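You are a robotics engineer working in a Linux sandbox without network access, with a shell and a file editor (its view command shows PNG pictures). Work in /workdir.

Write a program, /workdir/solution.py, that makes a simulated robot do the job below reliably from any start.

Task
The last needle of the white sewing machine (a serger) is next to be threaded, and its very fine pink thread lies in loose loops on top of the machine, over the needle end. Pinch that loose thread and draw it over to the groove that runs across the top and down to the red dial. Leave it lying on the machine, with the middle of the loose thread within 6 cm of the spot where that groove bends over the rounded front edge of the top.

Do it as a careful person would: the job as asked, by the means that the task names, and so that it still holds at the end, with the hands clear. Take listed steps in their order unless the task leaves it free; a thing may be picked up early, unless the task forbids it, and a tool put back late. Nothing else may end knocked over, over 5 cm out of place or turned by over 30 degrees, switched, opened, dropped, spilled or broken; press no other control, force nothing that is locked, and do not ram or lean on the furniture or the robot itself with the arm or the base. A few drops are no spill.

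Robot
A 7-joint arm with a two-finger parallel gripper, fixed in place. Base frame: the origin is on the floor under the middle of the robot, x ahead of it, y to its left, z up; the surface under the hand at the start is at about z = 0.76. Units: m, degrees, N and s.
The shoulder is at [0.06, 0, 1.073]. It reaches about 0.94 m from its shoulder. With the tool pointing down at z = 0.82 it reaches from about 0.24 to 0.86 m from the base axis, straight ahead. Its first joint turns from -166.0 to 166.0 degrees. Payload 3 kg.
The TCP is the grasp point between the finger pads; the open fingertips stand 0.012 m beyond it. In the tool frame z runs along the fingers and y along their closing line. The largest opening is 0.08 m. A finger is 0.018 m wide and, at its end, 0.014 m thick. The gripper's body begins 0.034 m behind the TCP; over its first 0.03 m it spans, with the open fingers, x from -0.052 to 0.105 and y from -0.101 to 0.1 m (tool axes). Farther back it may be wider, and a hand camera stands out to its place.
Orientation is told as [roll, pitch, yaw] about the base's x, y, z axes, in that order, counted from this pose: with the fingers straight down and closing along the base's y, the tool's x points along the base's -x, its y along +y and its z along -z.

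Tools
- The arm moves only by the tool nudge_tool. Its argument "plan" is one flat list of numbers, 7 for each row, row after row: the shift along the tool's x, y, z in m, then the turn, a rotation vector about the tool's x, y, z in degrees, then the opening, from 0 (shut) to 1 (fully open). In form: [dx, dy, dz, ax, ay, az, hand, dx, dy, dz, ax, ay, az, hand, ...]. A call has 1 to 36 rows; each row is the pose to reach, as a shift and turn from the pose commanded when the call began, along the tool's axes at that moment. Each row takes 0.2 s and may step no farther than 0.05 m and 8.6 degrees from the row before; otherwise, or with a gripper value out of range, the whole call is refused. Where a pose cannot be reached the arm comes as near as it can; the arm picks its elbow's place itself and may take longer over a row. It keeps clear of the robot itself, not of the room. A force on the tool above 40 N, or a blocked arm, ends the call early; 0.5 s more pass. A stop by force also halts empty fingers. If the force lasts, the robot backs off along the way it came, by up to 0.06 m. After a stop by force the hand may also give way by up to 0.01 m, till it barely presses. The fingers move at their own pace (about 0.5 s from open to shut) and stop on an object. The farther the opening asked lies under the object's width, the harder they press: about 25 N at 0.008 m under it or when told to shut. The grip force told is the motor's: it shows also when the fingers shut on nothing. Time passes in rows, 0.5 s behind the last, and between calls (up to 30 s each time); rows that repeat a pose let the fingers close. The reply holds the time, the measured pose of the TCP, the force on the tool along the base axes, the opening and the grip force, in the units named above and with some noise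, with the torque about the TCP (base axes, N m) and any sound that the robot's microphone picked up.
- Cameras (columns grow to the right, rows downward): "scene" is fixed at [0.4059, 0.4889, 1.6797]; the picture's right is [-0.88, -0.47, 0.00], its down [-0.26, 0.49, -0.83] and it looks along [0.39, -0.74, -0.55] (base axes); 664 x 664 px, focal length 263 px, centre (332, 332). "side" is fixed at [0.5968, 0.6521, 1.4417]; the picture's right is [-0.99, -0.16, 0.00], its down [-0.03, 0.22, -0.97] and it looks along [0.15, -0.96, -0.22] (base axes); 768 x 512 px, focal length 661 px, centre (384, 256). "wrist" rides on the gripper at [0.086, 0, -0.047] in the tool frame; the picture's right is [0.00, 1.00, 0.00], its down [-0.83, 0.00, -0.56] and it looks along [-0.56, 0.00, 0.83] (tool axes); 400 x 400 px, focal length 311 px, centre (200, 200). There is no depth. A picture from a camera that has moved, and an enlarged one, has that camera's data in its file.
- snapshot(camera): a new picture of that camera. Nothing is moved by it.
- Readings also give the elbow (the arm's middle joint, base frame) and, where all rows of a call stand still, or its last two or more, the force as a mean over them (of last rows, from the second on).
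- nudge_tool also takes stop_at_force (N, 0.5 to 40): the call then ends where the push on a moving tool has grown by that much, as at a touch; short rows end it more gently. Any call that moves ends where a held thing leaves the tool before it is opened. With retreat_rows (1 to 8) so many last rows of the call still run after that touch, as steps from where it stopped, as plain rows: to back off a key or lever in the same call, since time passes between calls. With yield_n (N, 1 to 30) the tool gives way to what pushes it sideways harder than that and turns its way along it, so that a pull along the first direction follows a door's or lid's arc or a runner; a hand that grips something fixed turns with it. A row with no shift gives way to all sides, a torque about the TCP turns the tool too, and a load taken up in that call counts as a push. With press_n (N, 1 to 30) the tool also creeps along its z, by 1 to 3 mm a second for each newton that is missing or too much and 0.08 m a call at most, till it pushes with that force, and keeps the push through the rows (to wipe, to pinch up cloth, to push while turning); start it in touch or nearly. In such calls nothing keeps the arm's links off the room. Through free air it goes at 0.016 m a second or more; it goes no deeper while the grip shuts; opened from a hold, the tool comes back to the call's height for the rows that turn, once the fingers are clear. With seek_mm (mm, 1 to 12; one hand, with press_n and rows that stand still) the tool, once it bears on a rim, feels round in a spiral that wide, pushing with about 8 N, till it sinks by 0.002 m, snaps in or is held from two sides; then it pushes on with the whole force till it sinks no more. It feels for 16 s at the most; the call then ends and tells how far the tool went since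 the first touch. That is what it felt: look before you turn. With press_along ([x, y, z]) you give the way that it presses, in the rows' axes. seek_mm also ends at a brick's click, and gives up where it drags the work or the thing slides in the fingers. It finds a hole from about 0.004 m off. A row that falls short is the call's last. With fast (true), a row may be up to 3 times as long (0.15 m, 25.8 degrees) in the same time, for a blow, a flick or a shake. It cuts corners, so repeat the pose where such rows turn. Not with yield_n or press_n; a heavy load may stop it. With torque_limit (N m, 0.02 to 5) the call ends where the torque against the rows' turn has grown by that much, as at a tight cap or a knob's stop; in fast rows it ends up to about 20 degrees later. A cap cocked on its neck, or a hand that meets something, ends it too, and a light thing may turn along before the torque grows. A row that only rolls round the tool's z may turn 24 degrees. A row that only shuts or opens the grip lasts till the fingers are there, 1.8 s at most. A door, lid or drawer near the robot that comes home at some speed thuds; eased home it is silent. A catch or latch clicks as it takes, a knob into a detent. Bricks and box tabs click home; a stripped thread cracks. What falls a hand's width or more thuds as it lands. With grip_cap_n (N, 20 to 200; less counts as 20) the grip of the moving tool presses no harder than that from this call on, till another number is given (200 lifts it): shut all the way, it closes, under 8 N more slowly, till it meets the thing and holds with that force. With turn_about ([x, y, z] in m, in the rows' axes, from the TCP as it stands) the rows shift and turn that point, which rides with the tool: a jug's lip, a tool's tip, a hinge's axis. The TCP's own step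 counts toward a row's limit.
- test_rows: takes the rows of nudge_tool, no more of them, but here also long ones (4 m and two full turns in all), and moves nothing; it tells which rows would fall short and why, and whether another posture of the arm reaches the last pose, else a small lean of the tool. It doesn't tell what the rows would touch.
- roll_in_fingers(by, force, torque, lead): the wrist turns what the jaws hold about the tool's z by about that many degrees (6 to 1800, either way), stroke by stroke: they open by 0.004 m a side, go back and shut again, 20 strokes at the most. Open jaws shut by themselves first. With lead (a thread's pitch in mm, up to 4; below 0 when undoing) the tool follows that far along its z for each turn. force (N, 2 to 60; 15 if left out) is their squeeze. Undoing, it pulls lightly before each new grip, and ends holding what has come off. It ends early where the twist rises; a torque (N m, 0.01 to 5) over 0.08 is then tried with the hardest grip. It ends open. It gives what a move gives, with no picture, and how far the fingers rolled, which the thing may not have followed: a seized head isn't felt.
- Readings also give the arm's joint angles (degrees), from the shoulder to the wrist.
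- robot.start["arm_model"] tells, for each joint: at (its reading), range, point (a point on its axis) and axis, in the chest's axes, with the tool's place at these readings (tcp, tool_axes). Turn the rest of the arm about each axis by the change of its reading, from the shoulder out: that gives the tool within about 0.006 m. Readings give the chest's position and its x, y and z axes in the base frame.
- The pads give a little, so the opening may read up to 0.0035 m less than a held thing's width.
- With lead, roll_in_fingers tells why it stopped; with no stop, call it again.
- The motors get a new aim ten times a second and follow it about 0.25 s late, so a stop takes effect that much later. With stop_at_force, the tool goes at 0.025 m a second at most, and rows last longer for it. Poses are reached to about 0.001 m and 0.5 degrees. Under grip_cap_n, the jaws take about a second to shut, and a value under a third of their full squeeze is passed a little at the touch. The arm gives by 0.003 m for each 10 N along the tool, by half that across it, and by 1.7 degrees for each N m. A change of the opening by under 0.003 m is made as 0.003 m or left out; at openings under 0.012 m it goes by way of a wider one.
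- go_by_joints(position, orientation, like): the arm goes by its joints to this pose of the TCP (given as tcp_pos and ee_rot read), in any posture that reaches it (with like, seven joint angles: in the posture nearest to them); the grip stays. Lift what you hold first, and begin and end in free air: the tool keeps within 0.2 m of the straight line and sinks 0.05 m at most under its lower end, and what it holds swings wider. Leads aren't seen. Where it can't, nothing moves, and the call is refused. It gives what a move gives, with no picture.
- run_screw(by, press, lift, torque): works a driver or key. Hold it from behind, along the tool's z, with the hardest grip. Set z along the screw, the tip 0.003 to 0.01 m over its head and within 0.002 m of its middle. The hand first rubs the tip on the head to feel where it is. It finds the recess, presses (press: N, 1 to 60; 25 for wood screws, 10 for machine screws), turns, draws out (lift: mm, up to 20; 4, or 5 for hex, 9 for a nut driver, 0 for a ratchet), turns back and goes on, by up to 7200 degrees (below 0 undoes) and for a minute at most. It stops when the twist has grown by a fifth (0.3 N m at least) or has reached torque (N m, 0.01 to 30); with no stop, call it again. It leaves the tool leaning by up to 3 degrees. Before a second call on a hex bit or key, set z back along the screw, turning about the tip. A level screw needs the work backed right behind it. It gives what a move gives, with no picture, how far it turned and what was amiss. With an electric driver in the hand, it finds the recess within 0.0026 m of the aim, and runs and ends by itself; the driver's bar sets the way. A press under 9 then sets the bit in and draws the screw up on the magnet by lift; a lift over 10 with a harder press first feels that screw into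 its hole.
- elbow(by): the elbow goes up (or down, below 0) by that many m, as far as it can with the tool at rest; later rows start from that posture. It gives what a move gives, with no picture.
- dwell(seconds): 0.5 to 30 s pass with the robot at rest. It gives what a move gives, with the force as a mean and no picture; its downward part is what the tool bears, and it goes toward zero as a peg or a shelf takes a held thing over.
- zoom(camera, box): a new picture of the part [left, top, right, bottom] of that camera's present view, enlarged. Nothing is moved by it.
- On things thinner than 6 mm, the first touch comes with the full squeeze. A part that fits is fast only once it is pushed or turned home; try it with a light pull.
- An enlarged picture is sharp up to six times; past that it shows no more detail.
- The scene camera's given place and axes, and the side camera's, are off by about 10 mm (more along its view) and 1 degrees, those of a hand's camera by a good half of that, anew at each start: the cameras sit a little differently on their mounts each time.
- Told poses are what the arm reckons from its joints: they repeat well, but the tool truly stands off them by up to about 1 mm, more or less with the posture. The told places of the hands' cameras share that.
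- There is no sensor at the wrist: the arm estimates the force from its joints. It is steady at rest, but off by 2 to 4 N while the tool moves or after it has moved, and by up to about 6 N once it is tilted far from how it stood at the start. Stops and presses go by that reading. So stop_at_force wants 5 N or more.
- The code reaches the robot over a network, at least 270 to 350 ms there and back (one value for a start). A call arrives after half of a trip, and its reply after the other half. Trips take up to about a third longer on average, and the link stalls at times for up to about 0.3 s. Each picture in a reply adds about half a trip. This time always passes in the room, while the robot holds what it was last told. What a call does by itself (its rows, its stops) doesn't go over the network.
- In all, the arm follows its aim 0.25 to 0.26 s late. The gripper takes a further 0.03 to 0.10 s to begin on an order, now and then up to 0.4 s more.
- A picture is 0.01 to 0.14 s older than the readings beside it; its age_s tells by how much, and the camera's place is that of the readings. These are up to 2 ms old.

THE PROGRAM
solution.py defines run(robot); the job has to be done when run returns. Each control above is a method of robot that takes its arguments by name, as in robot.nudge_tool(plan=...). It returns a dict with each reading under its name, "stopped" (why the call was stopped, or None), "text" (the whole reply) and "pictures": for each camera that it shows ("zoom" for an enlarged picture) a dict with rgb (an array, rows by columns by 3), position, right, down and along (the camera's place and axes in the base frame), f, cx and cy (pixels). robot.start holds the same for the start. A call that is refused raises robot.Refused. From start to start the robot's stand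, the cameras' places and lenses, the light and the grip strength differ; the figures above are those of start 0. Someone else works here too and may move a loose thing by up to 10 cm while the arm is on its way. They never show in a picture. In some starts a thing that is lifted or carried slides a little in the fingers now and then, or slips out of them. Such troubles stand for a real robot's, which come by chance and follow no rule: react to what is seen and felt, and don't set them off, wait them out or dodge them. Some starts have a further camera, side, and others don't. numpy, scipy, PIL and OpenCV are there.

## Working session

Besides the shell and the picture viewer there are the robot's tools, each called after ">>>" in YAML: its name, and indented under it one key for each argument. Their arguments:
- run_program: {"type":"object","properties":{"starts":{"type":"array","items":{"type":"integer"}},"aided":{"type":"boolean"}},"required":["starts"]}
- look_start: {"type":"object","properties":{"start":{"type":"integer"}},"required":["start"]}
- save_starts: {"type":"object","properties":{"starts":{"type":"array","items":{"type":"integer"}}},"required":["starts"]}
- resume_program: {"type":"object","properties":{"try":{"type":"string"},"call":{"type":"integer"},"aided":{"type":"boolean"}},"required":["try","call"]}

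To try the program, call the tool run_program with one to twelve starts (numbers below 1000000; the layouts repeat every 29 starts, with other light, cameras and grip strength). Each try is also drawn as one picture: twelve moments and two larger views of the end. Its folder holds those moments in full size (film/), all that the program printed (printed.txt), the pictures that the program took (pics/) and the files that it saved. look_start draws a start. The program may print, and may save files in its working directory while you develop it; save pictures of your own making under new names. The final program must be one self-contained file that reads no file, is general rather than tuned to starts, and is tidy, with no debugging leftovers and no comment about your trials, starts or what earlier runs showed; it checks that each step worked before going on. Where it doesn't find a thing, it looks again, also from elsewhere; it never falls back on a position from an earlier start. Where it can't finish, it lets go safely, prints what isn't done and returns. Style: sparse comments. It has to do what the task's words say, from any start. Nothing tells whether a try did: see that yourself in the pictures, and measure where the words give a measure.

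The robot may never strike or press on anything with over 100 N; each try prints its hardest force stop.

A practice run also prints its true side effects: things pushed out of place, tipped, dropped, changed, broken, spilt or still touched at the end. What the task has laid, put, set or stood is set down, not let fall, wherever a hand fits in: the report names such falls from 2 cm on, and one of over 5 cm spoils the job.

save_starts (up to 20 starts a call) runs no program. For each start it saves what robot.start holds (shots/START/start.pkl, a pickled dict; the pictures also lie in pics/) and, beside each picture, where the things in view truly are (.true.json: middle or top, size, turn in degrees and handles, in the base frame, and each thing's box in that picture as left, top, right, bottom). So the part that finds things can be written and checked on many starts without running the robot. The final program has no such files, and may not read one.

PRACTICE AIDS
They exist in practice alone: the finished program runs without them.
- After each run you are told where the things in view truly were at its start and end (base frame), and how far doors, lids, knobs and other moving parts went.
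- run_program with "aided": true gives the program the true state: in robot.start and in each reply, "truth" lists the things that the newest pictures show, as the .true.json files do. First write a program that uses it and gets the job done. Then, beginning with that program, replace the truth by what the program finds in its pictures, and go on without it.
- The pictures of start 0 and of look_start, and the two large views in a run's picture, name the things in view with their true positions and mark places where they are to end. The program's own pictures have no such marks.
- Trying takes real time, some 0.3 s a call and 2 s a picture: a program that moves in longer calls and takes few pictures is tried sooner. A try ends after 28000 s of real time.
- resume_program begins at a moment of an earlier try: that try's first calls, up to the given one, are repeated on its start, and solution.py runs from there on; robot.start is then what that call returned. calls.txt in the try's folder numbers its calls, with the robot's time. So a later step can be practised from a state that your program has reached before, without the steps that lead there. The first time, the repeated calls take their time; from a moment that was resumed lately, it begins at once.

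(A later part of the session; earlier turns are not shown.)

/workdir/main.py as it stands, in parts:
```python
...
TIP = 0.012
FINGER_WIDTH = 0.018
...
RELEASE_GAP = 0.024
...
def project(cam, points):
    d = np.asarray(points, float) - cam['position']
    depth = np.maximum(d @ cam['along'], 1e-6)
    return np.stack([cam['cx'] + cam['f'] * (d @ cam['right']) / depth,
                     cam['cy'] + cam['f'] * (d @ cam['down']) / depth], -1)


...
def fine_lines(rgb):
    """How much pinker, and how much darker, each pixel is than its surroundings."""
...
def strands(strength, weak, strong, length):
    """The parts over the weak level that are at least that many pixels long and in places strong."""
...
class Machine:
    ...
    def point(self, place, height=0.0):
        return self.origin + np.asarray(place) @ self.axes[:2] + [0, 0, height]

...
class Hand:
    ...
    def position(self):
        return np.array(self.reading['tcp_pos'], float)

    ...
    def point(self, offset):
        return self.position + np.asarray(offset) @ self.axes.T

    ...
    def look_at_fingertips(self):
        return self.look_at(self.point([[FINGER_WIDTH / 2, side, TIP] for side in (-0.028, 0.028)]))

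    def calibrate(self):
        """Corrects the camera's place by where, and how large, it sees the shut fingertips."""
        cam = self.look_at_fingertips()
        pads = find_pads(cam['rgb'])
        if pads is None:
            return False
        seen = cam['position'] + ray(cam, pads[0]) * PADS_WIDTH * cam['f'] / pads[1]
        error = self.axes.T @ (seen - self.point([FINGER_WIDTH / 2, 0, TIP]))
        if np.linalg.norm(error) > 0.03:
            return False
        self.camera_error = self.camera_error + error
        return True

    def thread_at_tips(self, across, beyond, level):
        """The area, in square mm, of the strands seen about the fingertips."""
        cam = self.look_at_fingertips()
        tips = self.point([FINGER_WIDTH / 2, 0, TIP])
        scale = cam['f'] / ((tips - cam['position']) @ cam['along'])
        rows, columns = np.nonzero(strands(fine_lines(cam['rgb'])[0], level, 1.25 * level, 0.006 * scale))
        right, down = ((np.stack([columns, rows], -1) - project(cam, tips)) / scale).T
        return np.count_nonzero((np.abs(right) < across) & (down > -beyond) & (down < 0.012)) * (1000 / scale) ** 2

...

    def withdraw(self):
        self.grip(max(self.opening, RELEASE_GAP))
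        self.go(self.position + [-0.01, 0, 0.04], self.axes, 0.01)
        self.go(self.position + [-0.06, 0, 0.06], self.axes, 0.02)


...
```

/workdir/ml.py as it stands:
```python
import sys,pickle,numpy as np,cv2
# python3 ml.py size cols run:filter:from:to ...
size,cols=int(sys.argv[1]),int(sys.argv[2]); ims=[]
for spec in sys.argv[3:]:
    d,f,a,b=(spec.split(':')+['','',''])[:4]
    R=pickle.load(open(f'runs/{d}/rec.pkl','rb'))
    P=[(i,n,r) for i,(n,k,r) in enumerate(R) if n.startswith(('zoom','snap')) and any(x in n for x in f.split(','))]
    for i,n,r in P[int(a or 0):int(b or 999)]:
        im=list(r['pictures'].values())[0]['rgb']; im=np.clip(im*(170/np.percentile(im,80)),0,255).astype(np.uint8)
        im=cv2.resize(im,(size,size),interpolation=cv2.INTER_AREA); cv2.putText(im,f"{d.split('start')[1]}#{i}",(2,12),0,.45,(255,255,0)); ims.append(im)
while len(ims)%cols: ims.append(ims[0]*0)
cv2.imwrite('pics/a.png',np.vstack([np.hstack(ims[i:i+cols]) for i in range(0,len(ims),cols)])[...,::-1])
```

>>> run_program:
  starts: [48,49,50,51,52,53,54,55,56,57,58,59]
  aided: true

```text
start 48: the program ran to its end; ended at 93 s after 55 calls; force stops 0; side effects: none; picture: runs/019_start48/film.png
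truly, at the start (base frame, m): pink thread middle [0.767, 0.105, 1.075]; serger middle [0.796, -0.002, 1.005], turned -90.0 degrees
truly, at the end (base frame, m): pink thread middle [0.753, 0.038, 1.075]; serger middle [0.796, -0.002, 1.005], turned -90.0 degrees
truly, parts that move: red tension dial turns from -60 (shut) to 60 (open) degrees: -0 at the start, -0 to -0 on the way, -0 at the end; green tension dial turns from -60 (shut) to 60 (open) degrees: -0 at the start, -0 to -0 on the way, -0 at the end; yellow tension dial turns from -60 (shut) to 60 (open) degrees: -0 at the start, -0 to -0 on the way, -0 at the end; blue tension dial turns from -60 (shut) to 60 (open) degrees: -0 at the start, -0 to -0 on the way, -0 at the end; needle air button slides from 0 (shut) to 3 (open) mm: -0 at the start, -0 to -0 on the way, -0 at the end; foot pressure dial turns from -60 (shut) to 60 (open) degrees: -0 at the start, -0 to -0 on the way, -0 at the end; presser foot slides from -1 (shut) to 5 (open) mm: -0 at the start, -0.2 to -0 on the way, -0.2 at the end; foot lever turns from -8 (shut) to 36 (open) degrees: -0 at the start, -1.5 to -0 on the way, -1.5 at the end
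Done: the middle of the thread lies 3.8 cm from the bend of the groove.

start 49: the program ran to its end; ended at 51 s after 30 calls; force stops 0; side effects: none; picture: runs/019_start49/film.png
truly, at the start (base frame, m): pink thread middle [0.767, 0.055, 1.075]; serger middle [0.796, -0.052, 1.005], turned -90.0 degrees
truly, at the end (base frame, m): pink thread middle [0.763, -0.025, 1.075]; serger middle [0.796, -0.052, 1.005], turned -90.0 degrees
truly, parts that move: red tension dial turns from -60 (shut) to 60 (open) degrees: -0 at the start, -0 to -0 on the way, -0 at the end; green tension dial turns from -60 (shut) to 60 (open) degrees: -0 at the start, -0 to -0 on the way, -0 at the end; yellow tension dial turns from -60 (shut) to 60 (open) degrees: -0 at the start, -0 to -0 on the way, -0 at the end; blue tension dial turns from -60 (shut) to 60 (open) degrees: -0 at the start, -0 to -0 on the way, -0 at the end; needle air button slides from 0 (shut) to 3 (open) mm: -0 at the start, -0 to -0 on the way, -0 at the end; foot pressure dial turns from -60 (shut) to 60 (open) degrees: -0 at the start, -0 to -0 on the way, -0 at the end; presser foot slides from -1 (shut) to 5 (open) mm: -0 at the start, -0.1 to -0 on the way, -0.1 at the end; foot lever turns from -8 (shut) to 36 (open) degrees: -0 at the start, -0.7 to -0 on the way, -0.7 at the end
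Done: the middle of the thread lies 3.5 cm from the bend of the groove.

start 50: the program ran to its end; ended at 45 s after 30 calls; force stops 0; side effects: none; picture: runs/019_start50/film.png
truly, at the start (base frame, m): pink thread middle [0.767, 0.105, 1.075]; serger middle [0.796, -0.002, 1.005], turned -90.0 degrees
truly, at the end (base frame, m): pink thread middle [0.758, 0.025, 1.075]; serger middle [0.796, -0.002, 1.005], turned -90.0 degrees
truly, parts that move: red tension dial turns from -60 (shut) to 60 (open) degrees: -0 at the start, -0 to -0 on the way, -0 at the end; green tension dial turns from -60 (shut) to 60 (open) degrees: -0 at the start, -0 to -0 on the way, -0 at the end; yellow tension dial turns from -60 (shut) to 60 (open) degrees: -0 at the start, -0 to -0 on the way, -0 at the end; blue tension dial turns from -60 (shut) to 60 (open) degrees: -0 at the start, -0 to -0 on the way, -0 at the end; needle air button slides from 0 (shut) to 3 (open) mm: -0 at the start, -0 to -0 on the way, -0 at the end; foot pressure dial turns from -60 (shut) to 60 (open) degrees: -0 at the start, -0 to -0 on the way, -0 at the end; presser foot slides from -1 (shut) to 5 (open) mm: -0 at the start, -0.1 to -0 on the way, -0.1 at the end; foot lever turns from -8 (shut) to 36 (open) degrees: -0 at the start, -0.6 to -0 on the way, -0.6 at the end
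Done: the middle of the thread lies 3.2 cm from the bend of the groove.

start 51: the program ran to its end; ended at 50 s after 30 calls; force stops 0; side effects: none; picture: runs/019_start51/film.png
truly, at the start (base frame, m): pink thread middle [0.767, 0.055, 1.075]; serger middle [0.796, -0.052, 1.005], turned -90.0 degrees
truly, at the end (base frame, m): pink thread middle [0.763, -0.027, 1.075]; serger middle [0.796, -0.052, 1.005], turned -90.0 degrees
truly, parts that move: red tension dial turns from -60 (shut) to 60 (open) degrees: -0 at the start, -0 to -0 on the way, 0 at the end; green tension dial turns from -60 (shut) to 60 (open) degrees: -0 at the start, -0 to -0 on the way, 0 at the end; yellow tension dial turns from -60 (shut) to 60 (open) degrees: -0 at the start, -0 to -0 on the way, 0 at the end; blue tension dial turns from -60 (shut) to 60 (open) degrees: -0 at the start, -0 to -0 on the way, 0 at the end; needle air button slides from 0 (shut) to 3 (open) mm: -0 at the start, -0 to -0 on the way, -0 at the end; foot pressure dial turns from -60 (shut) to 60 (open) degrees: -0 at the start, -0 to -0 on the way, -0 at the end; presser foot slides from -1 (shut) to 5 (open) mm: -0 at the start, -0.1 to -0 on the way, -0.1 at the end; foot lever turns from -8 (shut) to 36 (open) degrees: -0 at the start, -0.6 to -0 on the way, -0.6 at the end
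Done: the middle of the thread lies 3.6 cm from the bend of the groove.

start 52: the program ran to its end; ended at 50 s after 30 calls; force stops 0; side effects: none; picture: runs/019_start52/film.png
truly, at the start (base frame, m): pink thread middle [0.767, 0.055, 1.075]; serger middle [0.796, -0.052, 1.005], turned -90.0 degrees
truly, at the end (base frame, m): pink thread middle [0.759, -0.028, 1.075]; serger middle [0.796, -0.052, 1.005], turned -90.0 degrees
truly, parts that move: red tension dial turns from -60 (shut) to 60 (open) degrees: -0 at the start, -0 to -0 on the way, 0 at the end; green tension dial turns from -60 (shut) to 60 (open) degrees: -0 at the start, -0 to -0 on the way, 0 at the end; yellow tension dial turns from -60 (shut) to 60 (open) degrees: -0 at the start, -0 to -0 on the way, 0 at the end; blue tension dial turns from -60 (shut) to 60 (open) degrees: -0 at the start, -0 to -0 on the way, 0 at the end; needle air button slides from 0 (shut) to 3 (open) mm: -0 at the start, -0 to -0 on the way, -0 at the end; foot pressure dial turns from -60 (shut) to 60 (open) degrees: -0 at the start, -0 to -0 on the way, -0 at the end; presser foot slides from -1 (shut) to 5 (open) mm: -0 at the start, -0.1 to -0 on the way, -0.1 at the end; foot lever turns from -8 (shut) to 36 (open) degrees: -0 at the start, -0.6 to -0 on the way, -0.6 at the end
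Done: the middle of the thread lies 3.0 cm from the bend of the groove.

start 53: the program ran to its end; ended at 47 s after 30 calls; force stops 0; side effects: none; picture: runs/019_start53/film.png
truly, at the start (base frame, m): pink thread middle [0.767, 0.055, 1.075]; serger middle [0.796, -0.052, 1.005], turned -90.0 degrees
truly, at the end (base frame, m): pink thread middle [0.76, -0.023, 1.075]; serger middle [0.796, -0.052, 1.005], turned -90.0 degrees
truly, parts that move: red tension dial turns from -60 (shut) to 60 (open) degrees: -0 at the start, -0 to -0 on the way, 0 at the end; green tension dial turns from -60 (shut) to 60 (open) degrees: -0 at the start, -0 to -0 on the way, 0 at the end; yellow tension dial turns from -60 (shut) to 60 (open) degrees: -0 at the start, -0 to -0 on the way, 0 at the end; blue tension dial turns from -60 (shut) to 60 (open) degrees: -0 at the start, -0 to -0 on the way, 0 at the end; needle air button slides from 0 (shut) to 3 (open) mm: -0 at the start, -0 to -0 on the way, -0 at the end; foot pressure dial turns from -60 (shut) to 60 (open) degrees: -0 at the start, -0 to -0 on the way, -0 at the end; foot lever turns from -8 (shut) to 36 (open) degrees: -0 at the start, -0.6 to -0 on the way, -0.6 at the end; presser foot slides from -1 (shut) to 5 (open) mm: -0 at the start, -0.1 to -0 on the way, -0.1 at the end
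Done: the middle of the thread lies 3.4 cm from the bend of the groove.

start 54: the program ran to its end; ended at 49 s after 30 calls; force stops 0; side effects: none; picture: runs/019_start54/film.png
truly, at the start (base frame, m): pink thread middle [0.767, 0.055, 1.075]; serger middle [0.796, -0.052, 1.005], turned -90.0 degrees
truly, at the end (base frame, m): pink thread middle [0.76, -0.026, 1.075]; serger middle [0.796, -0.052, 1.005], turned -90.0 degrees
truly, parts that move: red tension dial turns from -60 (shut) to 60 (open) degrees: -0 at the start, -0 to -0 on the way, 0 at the end; green tension dial turns from -60 (shut) to 60 (open) degrees: -0 at the start, -0 to -0 on the way, 0 at the end; yellow tension dial turns from -60 (shut) to 60 (open) degrees: -0 at the start, -0 to -0 on the way, 0 at the end; blue tension dial turns from -60 (shut) to 60 (open) degrees: -0 at the start, -0 to -0 on the way, 0 at the end; needle air button slides from 0 (shut) to 3 (open) mm: -0 at the start, -0 to -0 on the way, -0 at the end; foot pressure dial turns from -60 (shut) to 60 (open) degrees: -0 at the start, -0 to -0 on the way, -0 at the end; presser foot slides from -1 (shut) to 5 (open) mm: -0 at the start, -0.1 to -0 on the way, -0.1 at the end; foot lever turns from -8 (shut) to 36 (open) degrees: -0 at the start, -0.6 to -0 on the way, -0.6 at the end
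Done: the middle of the thread lies 3.4 cm from the bend of the groove.

start 55: the program ran to its end; ended at 48 s after 30 calls; force stops 0; side effects: none; picture: runs/019_start55/film.png
truly, at the start (base frame, m): pink thread middle [0.767, 0.055, 1.075]; serger middle [0.796, -0.052, 1.005], turned -90.0 degrees
truly, at the end (base frame, m): pink thread middle [0.758, -0.028, 1.075]; serger middle [0.796, -0.052, 1.005], turned -90.0 degrees
truly, parts that move: red tension dial turns from -60 (shut) to 60 (open) degrees: -0 at the start, -0 to -0 on the way, 0 at the end; green tension dial turns from -60 (shut) to 60 (open) degrees: -0 at the start, -0 to -0 on the way, 0 at the end; yellow tension dial turns from -60 (shut) to 60 (open) degrees: -0 at the start, -0 to -0 on the way, 0 at the end; blue tension dial turns from -60 (shut) to 60 (open) degrees: -0 at the start, -0 to -0 on the way, 0 at the end; needle air button slides from 0 (shut) to 3 (open) mm: -0 at the start, -0 to -0 on the way, -0 at the end; foot pressure dial turns from -60 (shut) to 60 (open) degrees: -0 at the start, -0 to -0 on the way, -0 at the end; presser foot slides from -1 (shut) to 5 (open) mm: -0 at the start, -0.1 to -0 on the way, -0.1 at the end; foot lever turns from -8 (shut) to 36 (open) degrees: -0 at the start, -0.6 to -0 on the way, -0.6 at the end
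Done: the middle of the thread lies 3.1 cm from the bend of the groove.

start 56: the program ran to its end; ended at 77 s after 48 calls; force stops 0; side effects: none; picture: runs/019_start56/film.png
truly, at the start (base frame, m): pink thread middle [0.767, 0.055, 1.075]; serger middle [0.796, -0.052, 1.005], turned -90.0 degrees
truly, at the end (base frame, m): pink thread middle [0.758, -0.017, 1.075]; serger middle [0.796, -0.052, 1.005], turned -90.0 degrees
truly, parts that move: red tension dial turns from -60 (shut) to 60 (open) degrees: -0 at the start, -0 to -0 on the way, -0 at the end; green tension dial turns from -60 (shut) to 60 (open) degrees: -0 at the start, -0 to -0 on the way, -0 at the end; yellow tension dial turns from -60 (shut) to 60 (open) degrees: -0 at the start, -0 to -0 on the way, -0 at the end; blue tension dial turns from -60 (shut) to 60 (open) degrees: -0 at the start, -0 to -0 on the way, -0 at the end; needle air button slides from 0 (shut) to 3 (open) mm: -0 at the start, -0 to -0 on the way, -0 at the end; foot pressure dial turns from -60 (shut) to 60 (open) degrees: -0 at the start, -0 to -0 on the way, -0 at the end; stitch width dial turns from -60 (shut) to 60 (open) degrees: 0 at the start, 0 to 0 on the way, 0 at the end; presser foot slides from -1 (shut) to 5 (open) mm: -0 at the start, -0.2 to -0 on the way, -0.2 at the end
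Done: the middle of the thread lies 3.3 cm from the bend of the groove.

start 57: the program ran to its end; ended at 45 s after 30 calls; force stops 0; side effects: none; picture: runs/019_start57/film.png
truly, at the start (base frame, m): pink thread middle [0.767, 0.055, 1.075]; serger middle [0.795, -0.052, 1.005], turned -90.0 degrees
truly, at the end (base frame, m): pink thread middle [0.763, -0.029, 1.075]; serger middle [0.795, -0.052, 1.005], turned -90.0 degrees
truly, parts that move: red tension dial turns from -60 (shut) to 60 (open) degrees: -0 at the start, -0 to -0 on the way, -0 at the end; green tension dial turns from -60 (shut) to 60 (open) degrees: -0 at the start, -0 to -0 on the way, -0 at the end; yellow tension dial turns from -60 (shut) to 60 (open) degrees: -0 at the start, -0 to -0 on the way, -0 at the end; blue tension dial turns from -60 (shut) to 60 (open) degrees: -0 at the start, -0 to -0 on the way, -0 at the end; needle air button slides from 0 (shut) to 3 (open) mm: -0 at the start, -0 to -0 on the way, -0 at the end; foot pressure dial turns from -60 (shut) to 60 (open) degrees: -0 at the start, -0 to -0 on the way, -0 at the end; presser foot slides from -1 (shut) to 5 (open) mm: -0 at the start, -0.1 to -0 on the way, -0.1 at the end; foot lever turns from -8 (shut) to 36 (open) degrees: -0 at the start, -0.6 to -0 on the way, -0.6 at the end
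Done: the middle of the thread lies 3.4 cm from the bend of the groove.

start 58: the program ran to its end; ended at 46 s after 30 calls; force stops 0; side effects: none; picture: runs/019_start58/film.png
truly, at the start (base frame, m): pink thread middle [0.817, 0.005, 1.075]; serger middle [0.845, -0.102, 1.005], turned -90.0 degrees
truly, at the end (base frame, m): pink thread middle [0.811, -0.078, 1.075]; serger middle [0.845, -0.102, 1.005], turned -90.0 degrees
truly, parts that move: red tension dial turns from -60 (shut) to 60 (open) degrees: -0 at the start, -0 to -0 on the way, 0 at the end; green tension dial turns from -60 (shut) to 60 (open) degrees: -0 at the start, -0 to -0 on the way, 0 at the end; yellow tension dial turns from -60 (shut) to 60 (open) degrees: -0 at the start, -0 to -0 on the way, 0 at the end; blue tension dial turns from -60 (shut) to 60 (open) degrees: -0 at the start, -0 to -0 on the way, 0 at the end; needle air button slides from 0 (shut) to 3 (open) mm: -0 at the start, -0 to -0 on the way, -0 at the end; foot pressure dial turns from -60 (shut) to 60 (open) degrees: -0 at the start, -0 to -0 on the way, 0 at the end; needle bar slides from 0 (shut) to 25 (open) mm: 0 at the start, 0 to 0 on the way, 0 at the end; presser foot slides from -1 (shut) to 5 (open) mm: -0 at the start, -0.1 to -0 on the way, -0.1 at the end
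Done: the middle of the thread lies 3.4 cm from the bend of the groove.

start 59: the program ran to its end; ended at 48 s after 30 calls; force stops 0; side effects: none; picture: runs/019_start59/film.png
truly, at the start (base frame, m): pink thread middle [0.767, 0.105, 1.075]; serger middle [0.796, -0.002, 1.005], turned -90.0 degrees
truly, at the end (base frame, m): pink thread middle [0.762, 0.025, 1.075]; serger middle [0.796, -0.002, 1.005], turned -90.0 degrees
truly, parts that move: red tension dial turns from -60 (shut) to 60 (open) degrees: -0 at the start, -0 to -0 on the way, 0 at the end; green tension dial turns from -60 (shut) to 60 (open) degrees: -0 at the start, -0 to -0 on the way, 0 at the end; yellow tension dial turns from -60 (shut) to 60 (open) degrees: -0 at the start, -0 to -0 on the way, 0 at the end; blue tension dial turns from -60 (shut) to 60 (open) degrees: -0 at the start, -0 to -0 on the way, 0 at the end; needle air button slides from 0 (shut) to 3 (open) mm: -0 at the start, -0 to -0 on the way, -0 at the end; foot pressure dial turns from -60 (shut) to 60 (open) degrees: -0 at the start, -0 to -0 on the way, -0 at the end; stitch width dial turns from -60 (shut) to 60 (open) degrees: 0 at the start, 0 to 0 on the way, 0 at the end; presser foot slides from -1 (shut) to 5 (open) mm: -0 at the start, -0.1 to -0 on the way, -0.1 at the end
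Done: the middle of the thread lies 3.5 cm from the bend of the groove.
```

```bash
cd /workdir && python3 summ.py 'runs/019*'
```

```text
019_start48 err[-3, -3, -1] S311:98 P(70,109,-90,0.08) H4.8* H5.0* H3.9* D3.7* D0.0 S269:63 P(78,113,-42,0.08) H6.4* H6.7* H6.9* D0.0 S236:38 true [23, 8, 0] d=24 top1.078
019_start49 err[0, 1, -2] S300:100 P(72,108,-90,0.08) H10.3* H12.9* H8.2* D0.0 S196:36 true [33, -5, 0] d=33 top1.078
019_start50 err[0, -1, -2] S305:99 P(71,108,-90,0.08) H6.9* H15.6* H6.1* D0.0 S171:32 true [28, -5, 0] d=28 top1.078
019_start51 err[-2, 1, -1] S297:98 P(72,105,-90,0.08) H6.6* H2.7* H4.3* D0.0 S196:36 true [33, -7, 0] d=34 top1.078
019_start52 err[-4, 0, -5] S313:102 P(73,108,-90,0.08) H2.6* H2.9* H4.2* D0.0 S206:30 true [29, -8, 0] d=30 top1.078
019_start53 err[1, -2, -1] S306:100 P(75,88,-90,0.08) H8.8* H6.9* H5.7* D0.0 S197:34 true [30, -3, 0] d=30 top1.078
019_start54 err[1, 1, -1] S307:99 P(70,109,-90,0.08) H9.1* H11.6* H14.6* D0.0 S202:34 true [30, -6, 0] d=31 top1.078
019_start55 err[-1, 0, -2] S305:99 P(73,108,-90,0.08) H2.5* H9.5* H11.3* D0.0 S174:31 true [28, -8, 0] d=29 top1.078
019_start56 err[-2, -1, -3] S305:98 P(70,109,-90,0.08) H2.8* H0.0* S248:65 P(62,77,-90,0.08) H6.4* H6.5* H2.5* D0.0 S213:33 true [28, 3, 0] d=28 top1.078
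019_start57 err[0, 3, -3] S316:102 P(73,108,-90,0.08) H5.8* H11.3* H5.3* D0.0 S212:34 true [34, -9, 0] d=35 top1.078
019_start58 err[2, -2, -2] S310:100 P(71,108,-90,0.08) H2.1* H14.7* H2.5* D0.0 S202:34 true [32, -8, 0] d=33 top1.078
019_start59 err[-1, -1, -2] S308:99 P(70,109,-90,0.08) H9.9* H8.3* H5.8* D0.0 S220:35 true [32, -5, 0] d=32 top1.078
```

```bash
cd /workdir && python3 ml.py 266 6 019_start56:at_tips,survey:3:8 019_start48:at_tips,survey:5:12; grep -E "draw_over|withdraw|let_go|tips" runs/019_start56/log.txt | head -7 | cut -c1-190 | sed 's/nudge<//'; grep -E "draw_over|withdraw|let_go|tips|survey" runs/019_start48/log.txt | sed -n '3,20p' | grep -o "^[a-z#<_]*\|op .*" | paste - - | cut -c1-120
```

```text
go<draw_over<move_thread 22.7 [0.7571, 0.0593, 1.1036] [0.0, 0.3, -90.1] F [1.1, 1.3, -0.5] op 0.0017 0.4 [([0.766, 0.041, 1.079], 1.093)] 
## tips 0.004 2.7614861708185754 [1.093]
go<draw_over<move_thread 26.0 [0.7556, 0.0166, 1.1046] [0.0, -0.2, -46.6] F [1.3, 1.0, -0.7] op 0.0017 0.4 [([0.765, 0.018, 1.079], 1.094)] 
## tips 0.004 0.0 [1.094]
go<move<draw_over 28.3 [0.7552, 0.0169, 1.0923] [0.1, 0.1, -46.7] F [2.7, 0.1, 2.8] op 0.0017 0.3 [([0.765, 0.018, 1.076], 1.081)] 
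grip<withdraw<draw_over 29.9 [0.7553, 0.0165, 1.0927] [0.2, 0.4, -46.7] F [2.5, -0.1, 1.8] op 0.0237 0.1 [([0.765, 0.018, 1.075], 1.078)] 
go<withdraw<draw_over 31.8 [0.7454, 0.0163, 1.1324] [0.2, 0.3, -46.7] F [1.0, 0.7, -0.7] op 0.0237 0.0 [([0.765, 0.018, 1.075], 1.078)] 
nudge<go<draw_over<move_thread	op 0.0019 0.0 [([0.756, 0.104, 1.077], 1.094)] 
##	nudge<go<draw_over<move_thread
op 0.0019 0.1 [([0.756, 0.092, 1.077], 1.093)] 	##
nudge<go<draw_over<move_thread	op 0.0019 0.1 [([0.755, 0.078, 1.077], 1.094)] 
##	nudge<go<move<let_go
op 0.0019 0.1 [([0.756, 0.071, 1.075], 1.085)] 	nudge<grip<let_go<draw_over
op 0.024 0.1 [([0.754, 0.07, 1.075], 1.081)] 	nudge<go<move<let_go
op 0.024 0.1 [([0.754, 0.067, 1.078], 1.117)] 	##
nudge<go<move<let_go	op 0.024 0.0 [([0.754, 0.067, 1.075], 1.082)] 
nudge<grip<let_go<draw_over	op 0.0014 0.5 [([0.756, 0.069, 1.075], 1.083)] 
nudge<grip<let_go<draw_over	op 0.0245 0.1 [([0.756, 0.069, 1.074], 1.078)] 
nudge<go<move<let_go	op 0.0245 0.1 [([0.756, 0.069, 1.074], 1.078)] 
##	nudge<go<move<survey
op 0.0799 0.0 [([0.756, 0.069, 1.074], 1.078)] 	##
nudge<go<draw_over<move_thread	op 0.0019 0.1 [([0.759, 0.066, 1.078], 1.098)] 
```

View /workdir/pics/a.png

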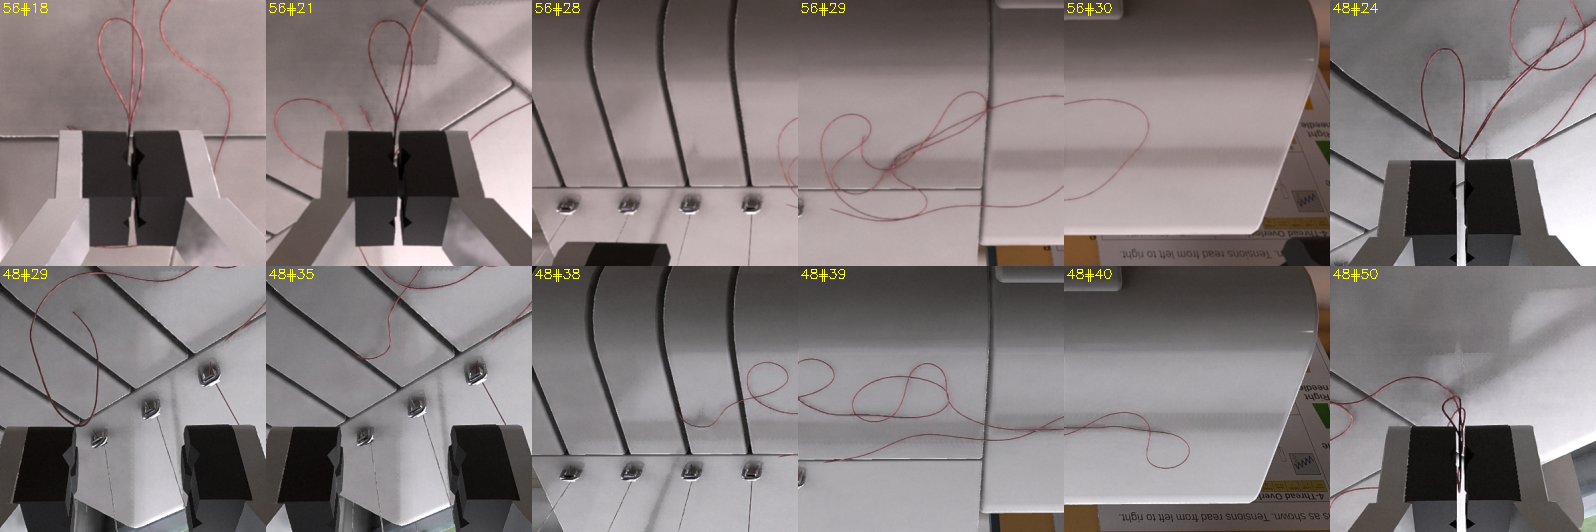

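```bash
cd /workdir && cat > t6.py <<'E'
import pickle,glob,numpy as np,cv2,sys
from main import *
def raw(rgb):
    sm=lambda im: cv2.GaussianBlur(im.astype(np.float32),(0,0),1.1)+8
    return np.log(sm(rgb)/sm(cv2.medianBlur(rgb,31)))@np.float32([1,-0.7,-0.3])
for d in sorted(glob.glob('runs/01[679]*'),key=lambda s:int(s.split('start')[1])):
    R=pickle.load(open(d+'/rec.pkl','rb')); o=[]
    for i,(n,kw,r) in enumerate(R):
        if n.startswith('zoom') and ('has_thread' in n or 'let_go' in n or 'at_tips' in n) and len(o)<4:
            rgb=r['pictures']['zoom']['rgb']; p=fine_lines(rgb)[0][:180]; q=raw(rgb)[:180]
            o.append(f'{np.sort(p.ravel())[-300]:.2f}/{np.sort(q.ravel())[-300]:.2f}')
    print(d[-2:],*o,end=' | ')
E
python3 t6.py
```

```text
25 0.26/0.27 0.25/0.25 0.25/0.26 0.26/0.29 | 26 0.24/0.26 0.24/0.24 0.25/0.26 0.24/0.26 | 27 0.26/0.26 0.22/0.23 0.26/0.28 0.23/0.28 | 28 0.30/0.31 0.30/0.30 0.30/0.31 0.29/0.31 | 29 0.25/0.25 0.22/0.23 0.23/0.25 0.25/0.29 | 30 0.24/0.26 0.23/0.23 0.24/0.25 0.22/0.22 | 31 0.25/0.26 0.24/0.25 0.25/0.26 0.26/0.28 | 32 0.27/0.28 0.29/0.30 0.30/0.31 0.26/0.27 | 33 0.24/0.26 0.22/0.23 0.22/0.23 0.20/0.22 | 34 0.26/0.27 0.25/0.26 0.25/0.26 0.24/0.25 | 35 0.26/0.27 0.26/0.28 0.26/0.27 0.31/0.38 | 36 0.27/0.28 0.29/0.29 0.29/0.29 0.27/0.28 | 37 0.31/0.32 0.31/0.32 0.31/0.31 0.24/0.24 | 48 0.29/0.29 0.29/0.32 0.29/0.30 0.22/0.22 | 49 0.23/0.24 0.23/0.24 0.25/0.25 0.22/0.23 | 50 0.24/0.33 0.30/0.36 0.30/0.37 0.20/0.26 | 51 0.27/0.28 0.27/0.28 0.28/0.28 0.26/0.27 | 52 0.27/0.29 0.26/0.27 0.25/0.27 0.21/0.25 | 53 0.27/0.30 0.26/0.27 0.26/0.29 0.22/0.28 | 54 0.25/0.31 0.26/0.30 0.30/0.32 0.21/0.26 | 55 0.23/0.23 0.21/0.21 0.22/0.23 0.25/0.27 | 56 0.24/0.25 0.21/0.21 0.26/0.27 0.24/0.26 | 57 0.26/0.26 0.25/0.26 0.26/0.27 0.22/0.24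 | 58 0.26/0.27 0.28/0.28 0.28/0.29 0.27/0.28 | 59 0.27/0.27 0.25/0.26 0.26/0.27 0.26/0.27 | 
```

```bash
cd /workdir && cat > t7.py <<'E'
import pickle,glob,numpy as np,cv2,sys
from main import *
class Rb:
    def zoom(s,**k): return s.next
ims=[]
for spec in sys.argv[1:]:
    d,idx=spec.split(':'); R=pickle.load(open(glob.glob(f'runs/{d}/rec.pkl')[0],'rb'))
    rb=Rb(); rb.start=R[0][2]; h=Hand(rb)
    for i,(n,kw,r) in enumerate(R[:int(idx)+1]):
        if n.startswith('nudge'): h.reading=r
        if n.startswith('zoom'): rb.next=r
        if n.startswith('zoom') and 'calibrate' in n: h.calibrate()
    cam=h.look_at_fingertips(); u,v=project(cam,h.point([0.009,0,TIP])); p=fine_lines(cam['rgb'])[0]
    im=np.clip((cam['rgb']/np.percentile(cam['rgb'],85))**0.7*200,0,255).astype(np.uint8)
    m=np.repeat(np.clip(p/0.2*255,0,255).astype(np.uint8)[...,None],3,-1)
    for x in (im,m): cv2.drawMarker(x,(int(u),int(v)),(0,255,0),cv2.MARKER_CROSS,8)
    ims+= [cv2.resize(cv2.getRectSubPix(x,(130,130),(u,v-20)),(260,260),interpolation=cv2.INTER_NEAREST) for x in (im,m)]
cv2.imwrite('pics/a.png',np.hstack(ims)[...,::-1])
E
python3 t7.py 019_start56:21 019_start58:18 017_start33:20
```

```text
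(no output)
```

View /workdir/pics/a.png

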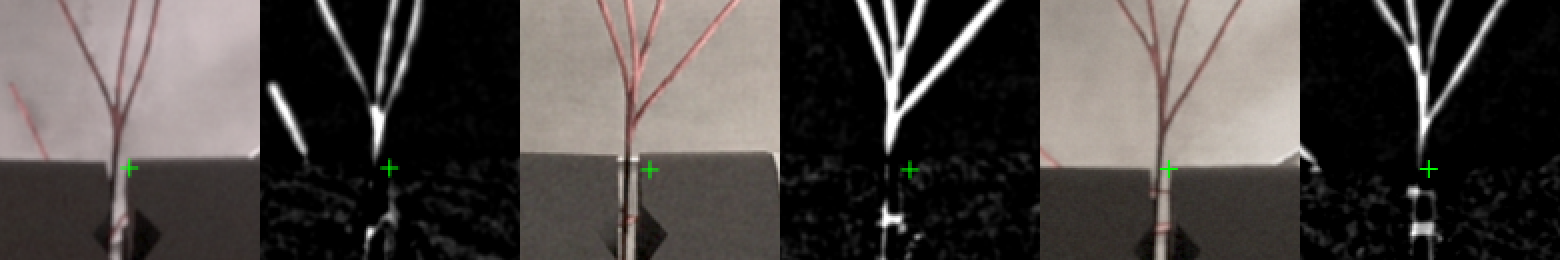

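```bash
cd /workdir && cat >> t7.py <<'E'
print(h.thread_at_tips(0.004,0.004,0.09), cam['f'], (h.point([0.009,0,TIP])-cam['position'])@cam['along'])
m=strands(p,0.09,0.1125,39); print(m.sum(), (p>0.09).sum())
mask=p>0.09
count, labels, stats, _ = cv2.connectedComponentsWithStats(cv2.dilate(mask.astype(np.uint8), np.ones((5, 5), np.uint8)))
print(stats[stats[:,4]>150], u, v)
E
python3 t7.py 019_start56:21; python3 - <<'E'
import pickle
R=pickle.load(open('/workdir/runs/019_start56/rec.pkl','rb'))
for i in range(16,26): print(i,R[i][0],R[i][1].get('box'),R[i][2] if R[i][0].startswith('ret') else R[i][2].get('t'))
E
```

```text
0.0 671.6 0.0933681873397173
3156 3314
[[     0      0    400    400 151973]
 [   151      0     94    167   3998]
 [     9    146    109    110   2327]
 [   307    151     93     61    812]
 [   139    157     23     39    395]
 [   190    168     12     29    259]] 201.2233853773685 201.98997479973772
16 ret:pinch_thread None ([0.7592, 0.0858, 1.0745], -90, 0.08)
17 nudge_tool:nudge<go<draw_over<move_thread None 22.7
18 zoom:look_at<look_at_fingertips<thread_at_tips [137, 199, 322, 384] None
19 ret:tips None (0.004, 2.7614861708185754, [1.093])
20 nudge_tool:nudge<go<draw_over<move_thread None 26.0
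21 zoom:look_at<look_at_fingertips<thread_at_tips [137, 199, 322, 384] None
22 ret:tips None (0.004, 0.0, [1.094])
23 nudge_tool:nudge<go<move<draw_over None 28.3
24 nudge_tool:nudge<grip<withdraw<draw_over None 29.9
25 nudge_tool:nudge<go<withdraw<draw_over None 31.8
```

```bash
cd /workdir && python3 - <<'E'
s=open('main.py').read()
i=s.index('    def thread_at_tips'); j=s.index('    def withdraw')
s=s[:i]+'''    def thread_at_tips(self, across, beyond):
        """The area, in square mm, of the strands seen that far across and beyond the fingertips."""
        cam = self.look_at_fingertips()
        tips = self.point([FINGER_WIDTH / 2, 0, TIP])
        scale = cam['f'] / ((tips - cam['position']) @ cam['along'])
        grey = cv2.medianBlur(cv2.cvtColor(cam['rgb'], cv2.COLOR_RGB2GRAY), 15)
        pink = fine_lines(cam['rgb'])[0] * (grey > 0.4 * np.percentile(grey, 80))
        rows, columns = np.nonzero(strands(pink, 0.06, 0.17, 0.007 * scale) & (pink > 0.1))
        right, down = ((np.stack([columns, rows], -1) - project(cam, tips)) / scale).T
        return np.count_nonzero((np.abs(right) < across) & (down > -beyond) & (down < 0.012)) / (scale / 1000) ** 2

    def holds_thread(self):
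        return self.thread_at_tips(0.004, 0.005) > 0.4

    def trails_thread(self):
        return self.thread_at_tips(RELEASE_GAP / 2 + 0.01, 0.005) > 1.0

'''+s[j:]
open('main.py','w').write(s)
E
cat > t8.py <<'E'
import pickle,glob,numpy as np,cv2,sys
from main import *
class Rb:
    def zoom(s,**k): return s.next
H={0:[],1:[]}; D={0:[],1:[]}
for d in sorted(sum([glob.glob(a) for a in sys.argv[1:]],[])):
    R=pickle.load(open(d+'/rec.pkl','rb'))
    rb=Rb(); rb.start=R[0][2]; h=Hand(rb)
    for i,(n,kw,r) in enumerate(R):
        if n.startswith('nudge'): h.reading=r
        if not n.startswith('zoom') or not r.get('truth'): continue
        rb.next=r; tr=[t for t in r['truth'] if t['name']=='pink thread']; top=tr[0]['top_z'] if tr else 0
        if 'calibrate' in n: h.calibrate()
        elif 'look_at_fingertips' in n:
            nm=d.split('start')[1]+':'+str(i)
            if h.reading['opening']<0.01: H[int(top>1.087)].append((round(float(h.thread_at_tips(0.004,0.005)),1),nm))
            elif h.position[2]>1.12: D[int(top>1.1)].append((round(float(h.thread_at_tips(0.022,0.005)),1),nm))
print('held',len(H[1]),sorted(H[1])[:5]); print('empty',len(H[0]),sorted(H[0])[::-1][:5])
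print('dang',len(D[1]),sorted(D[1])[:10]); print('free',len(D[0]),sorted(D[0])[::-1][:8])
E
python3 t8.py 'runs/01[679]*'
```

```text
held 80 [(1.1, '59:24'), (1.7, '31:23'), (1.9, '30:20'), (2.0, '33:20'), (2.0, '56:21')]
empty 12 [(3.8, '31:49'), (3.0, '37:49'), (3.0, '28:72'), (0.0, '37:46'), (0.0, '37:43')]
dang 5 [(5.0, '36:30'), (5.8, '32:30'), (6.7, '48:29'), (8.3, '37:30'), (9.6, '28:30')]
free 26 [(0.8, '37:56'), (0.0, '59:29'), (0.0, '58:29'), (0.0, '57:29'), (0.0, '56:51'), (0.0, '55:29'), (0.0, '54:29'), (0.0, '53:29')]
```

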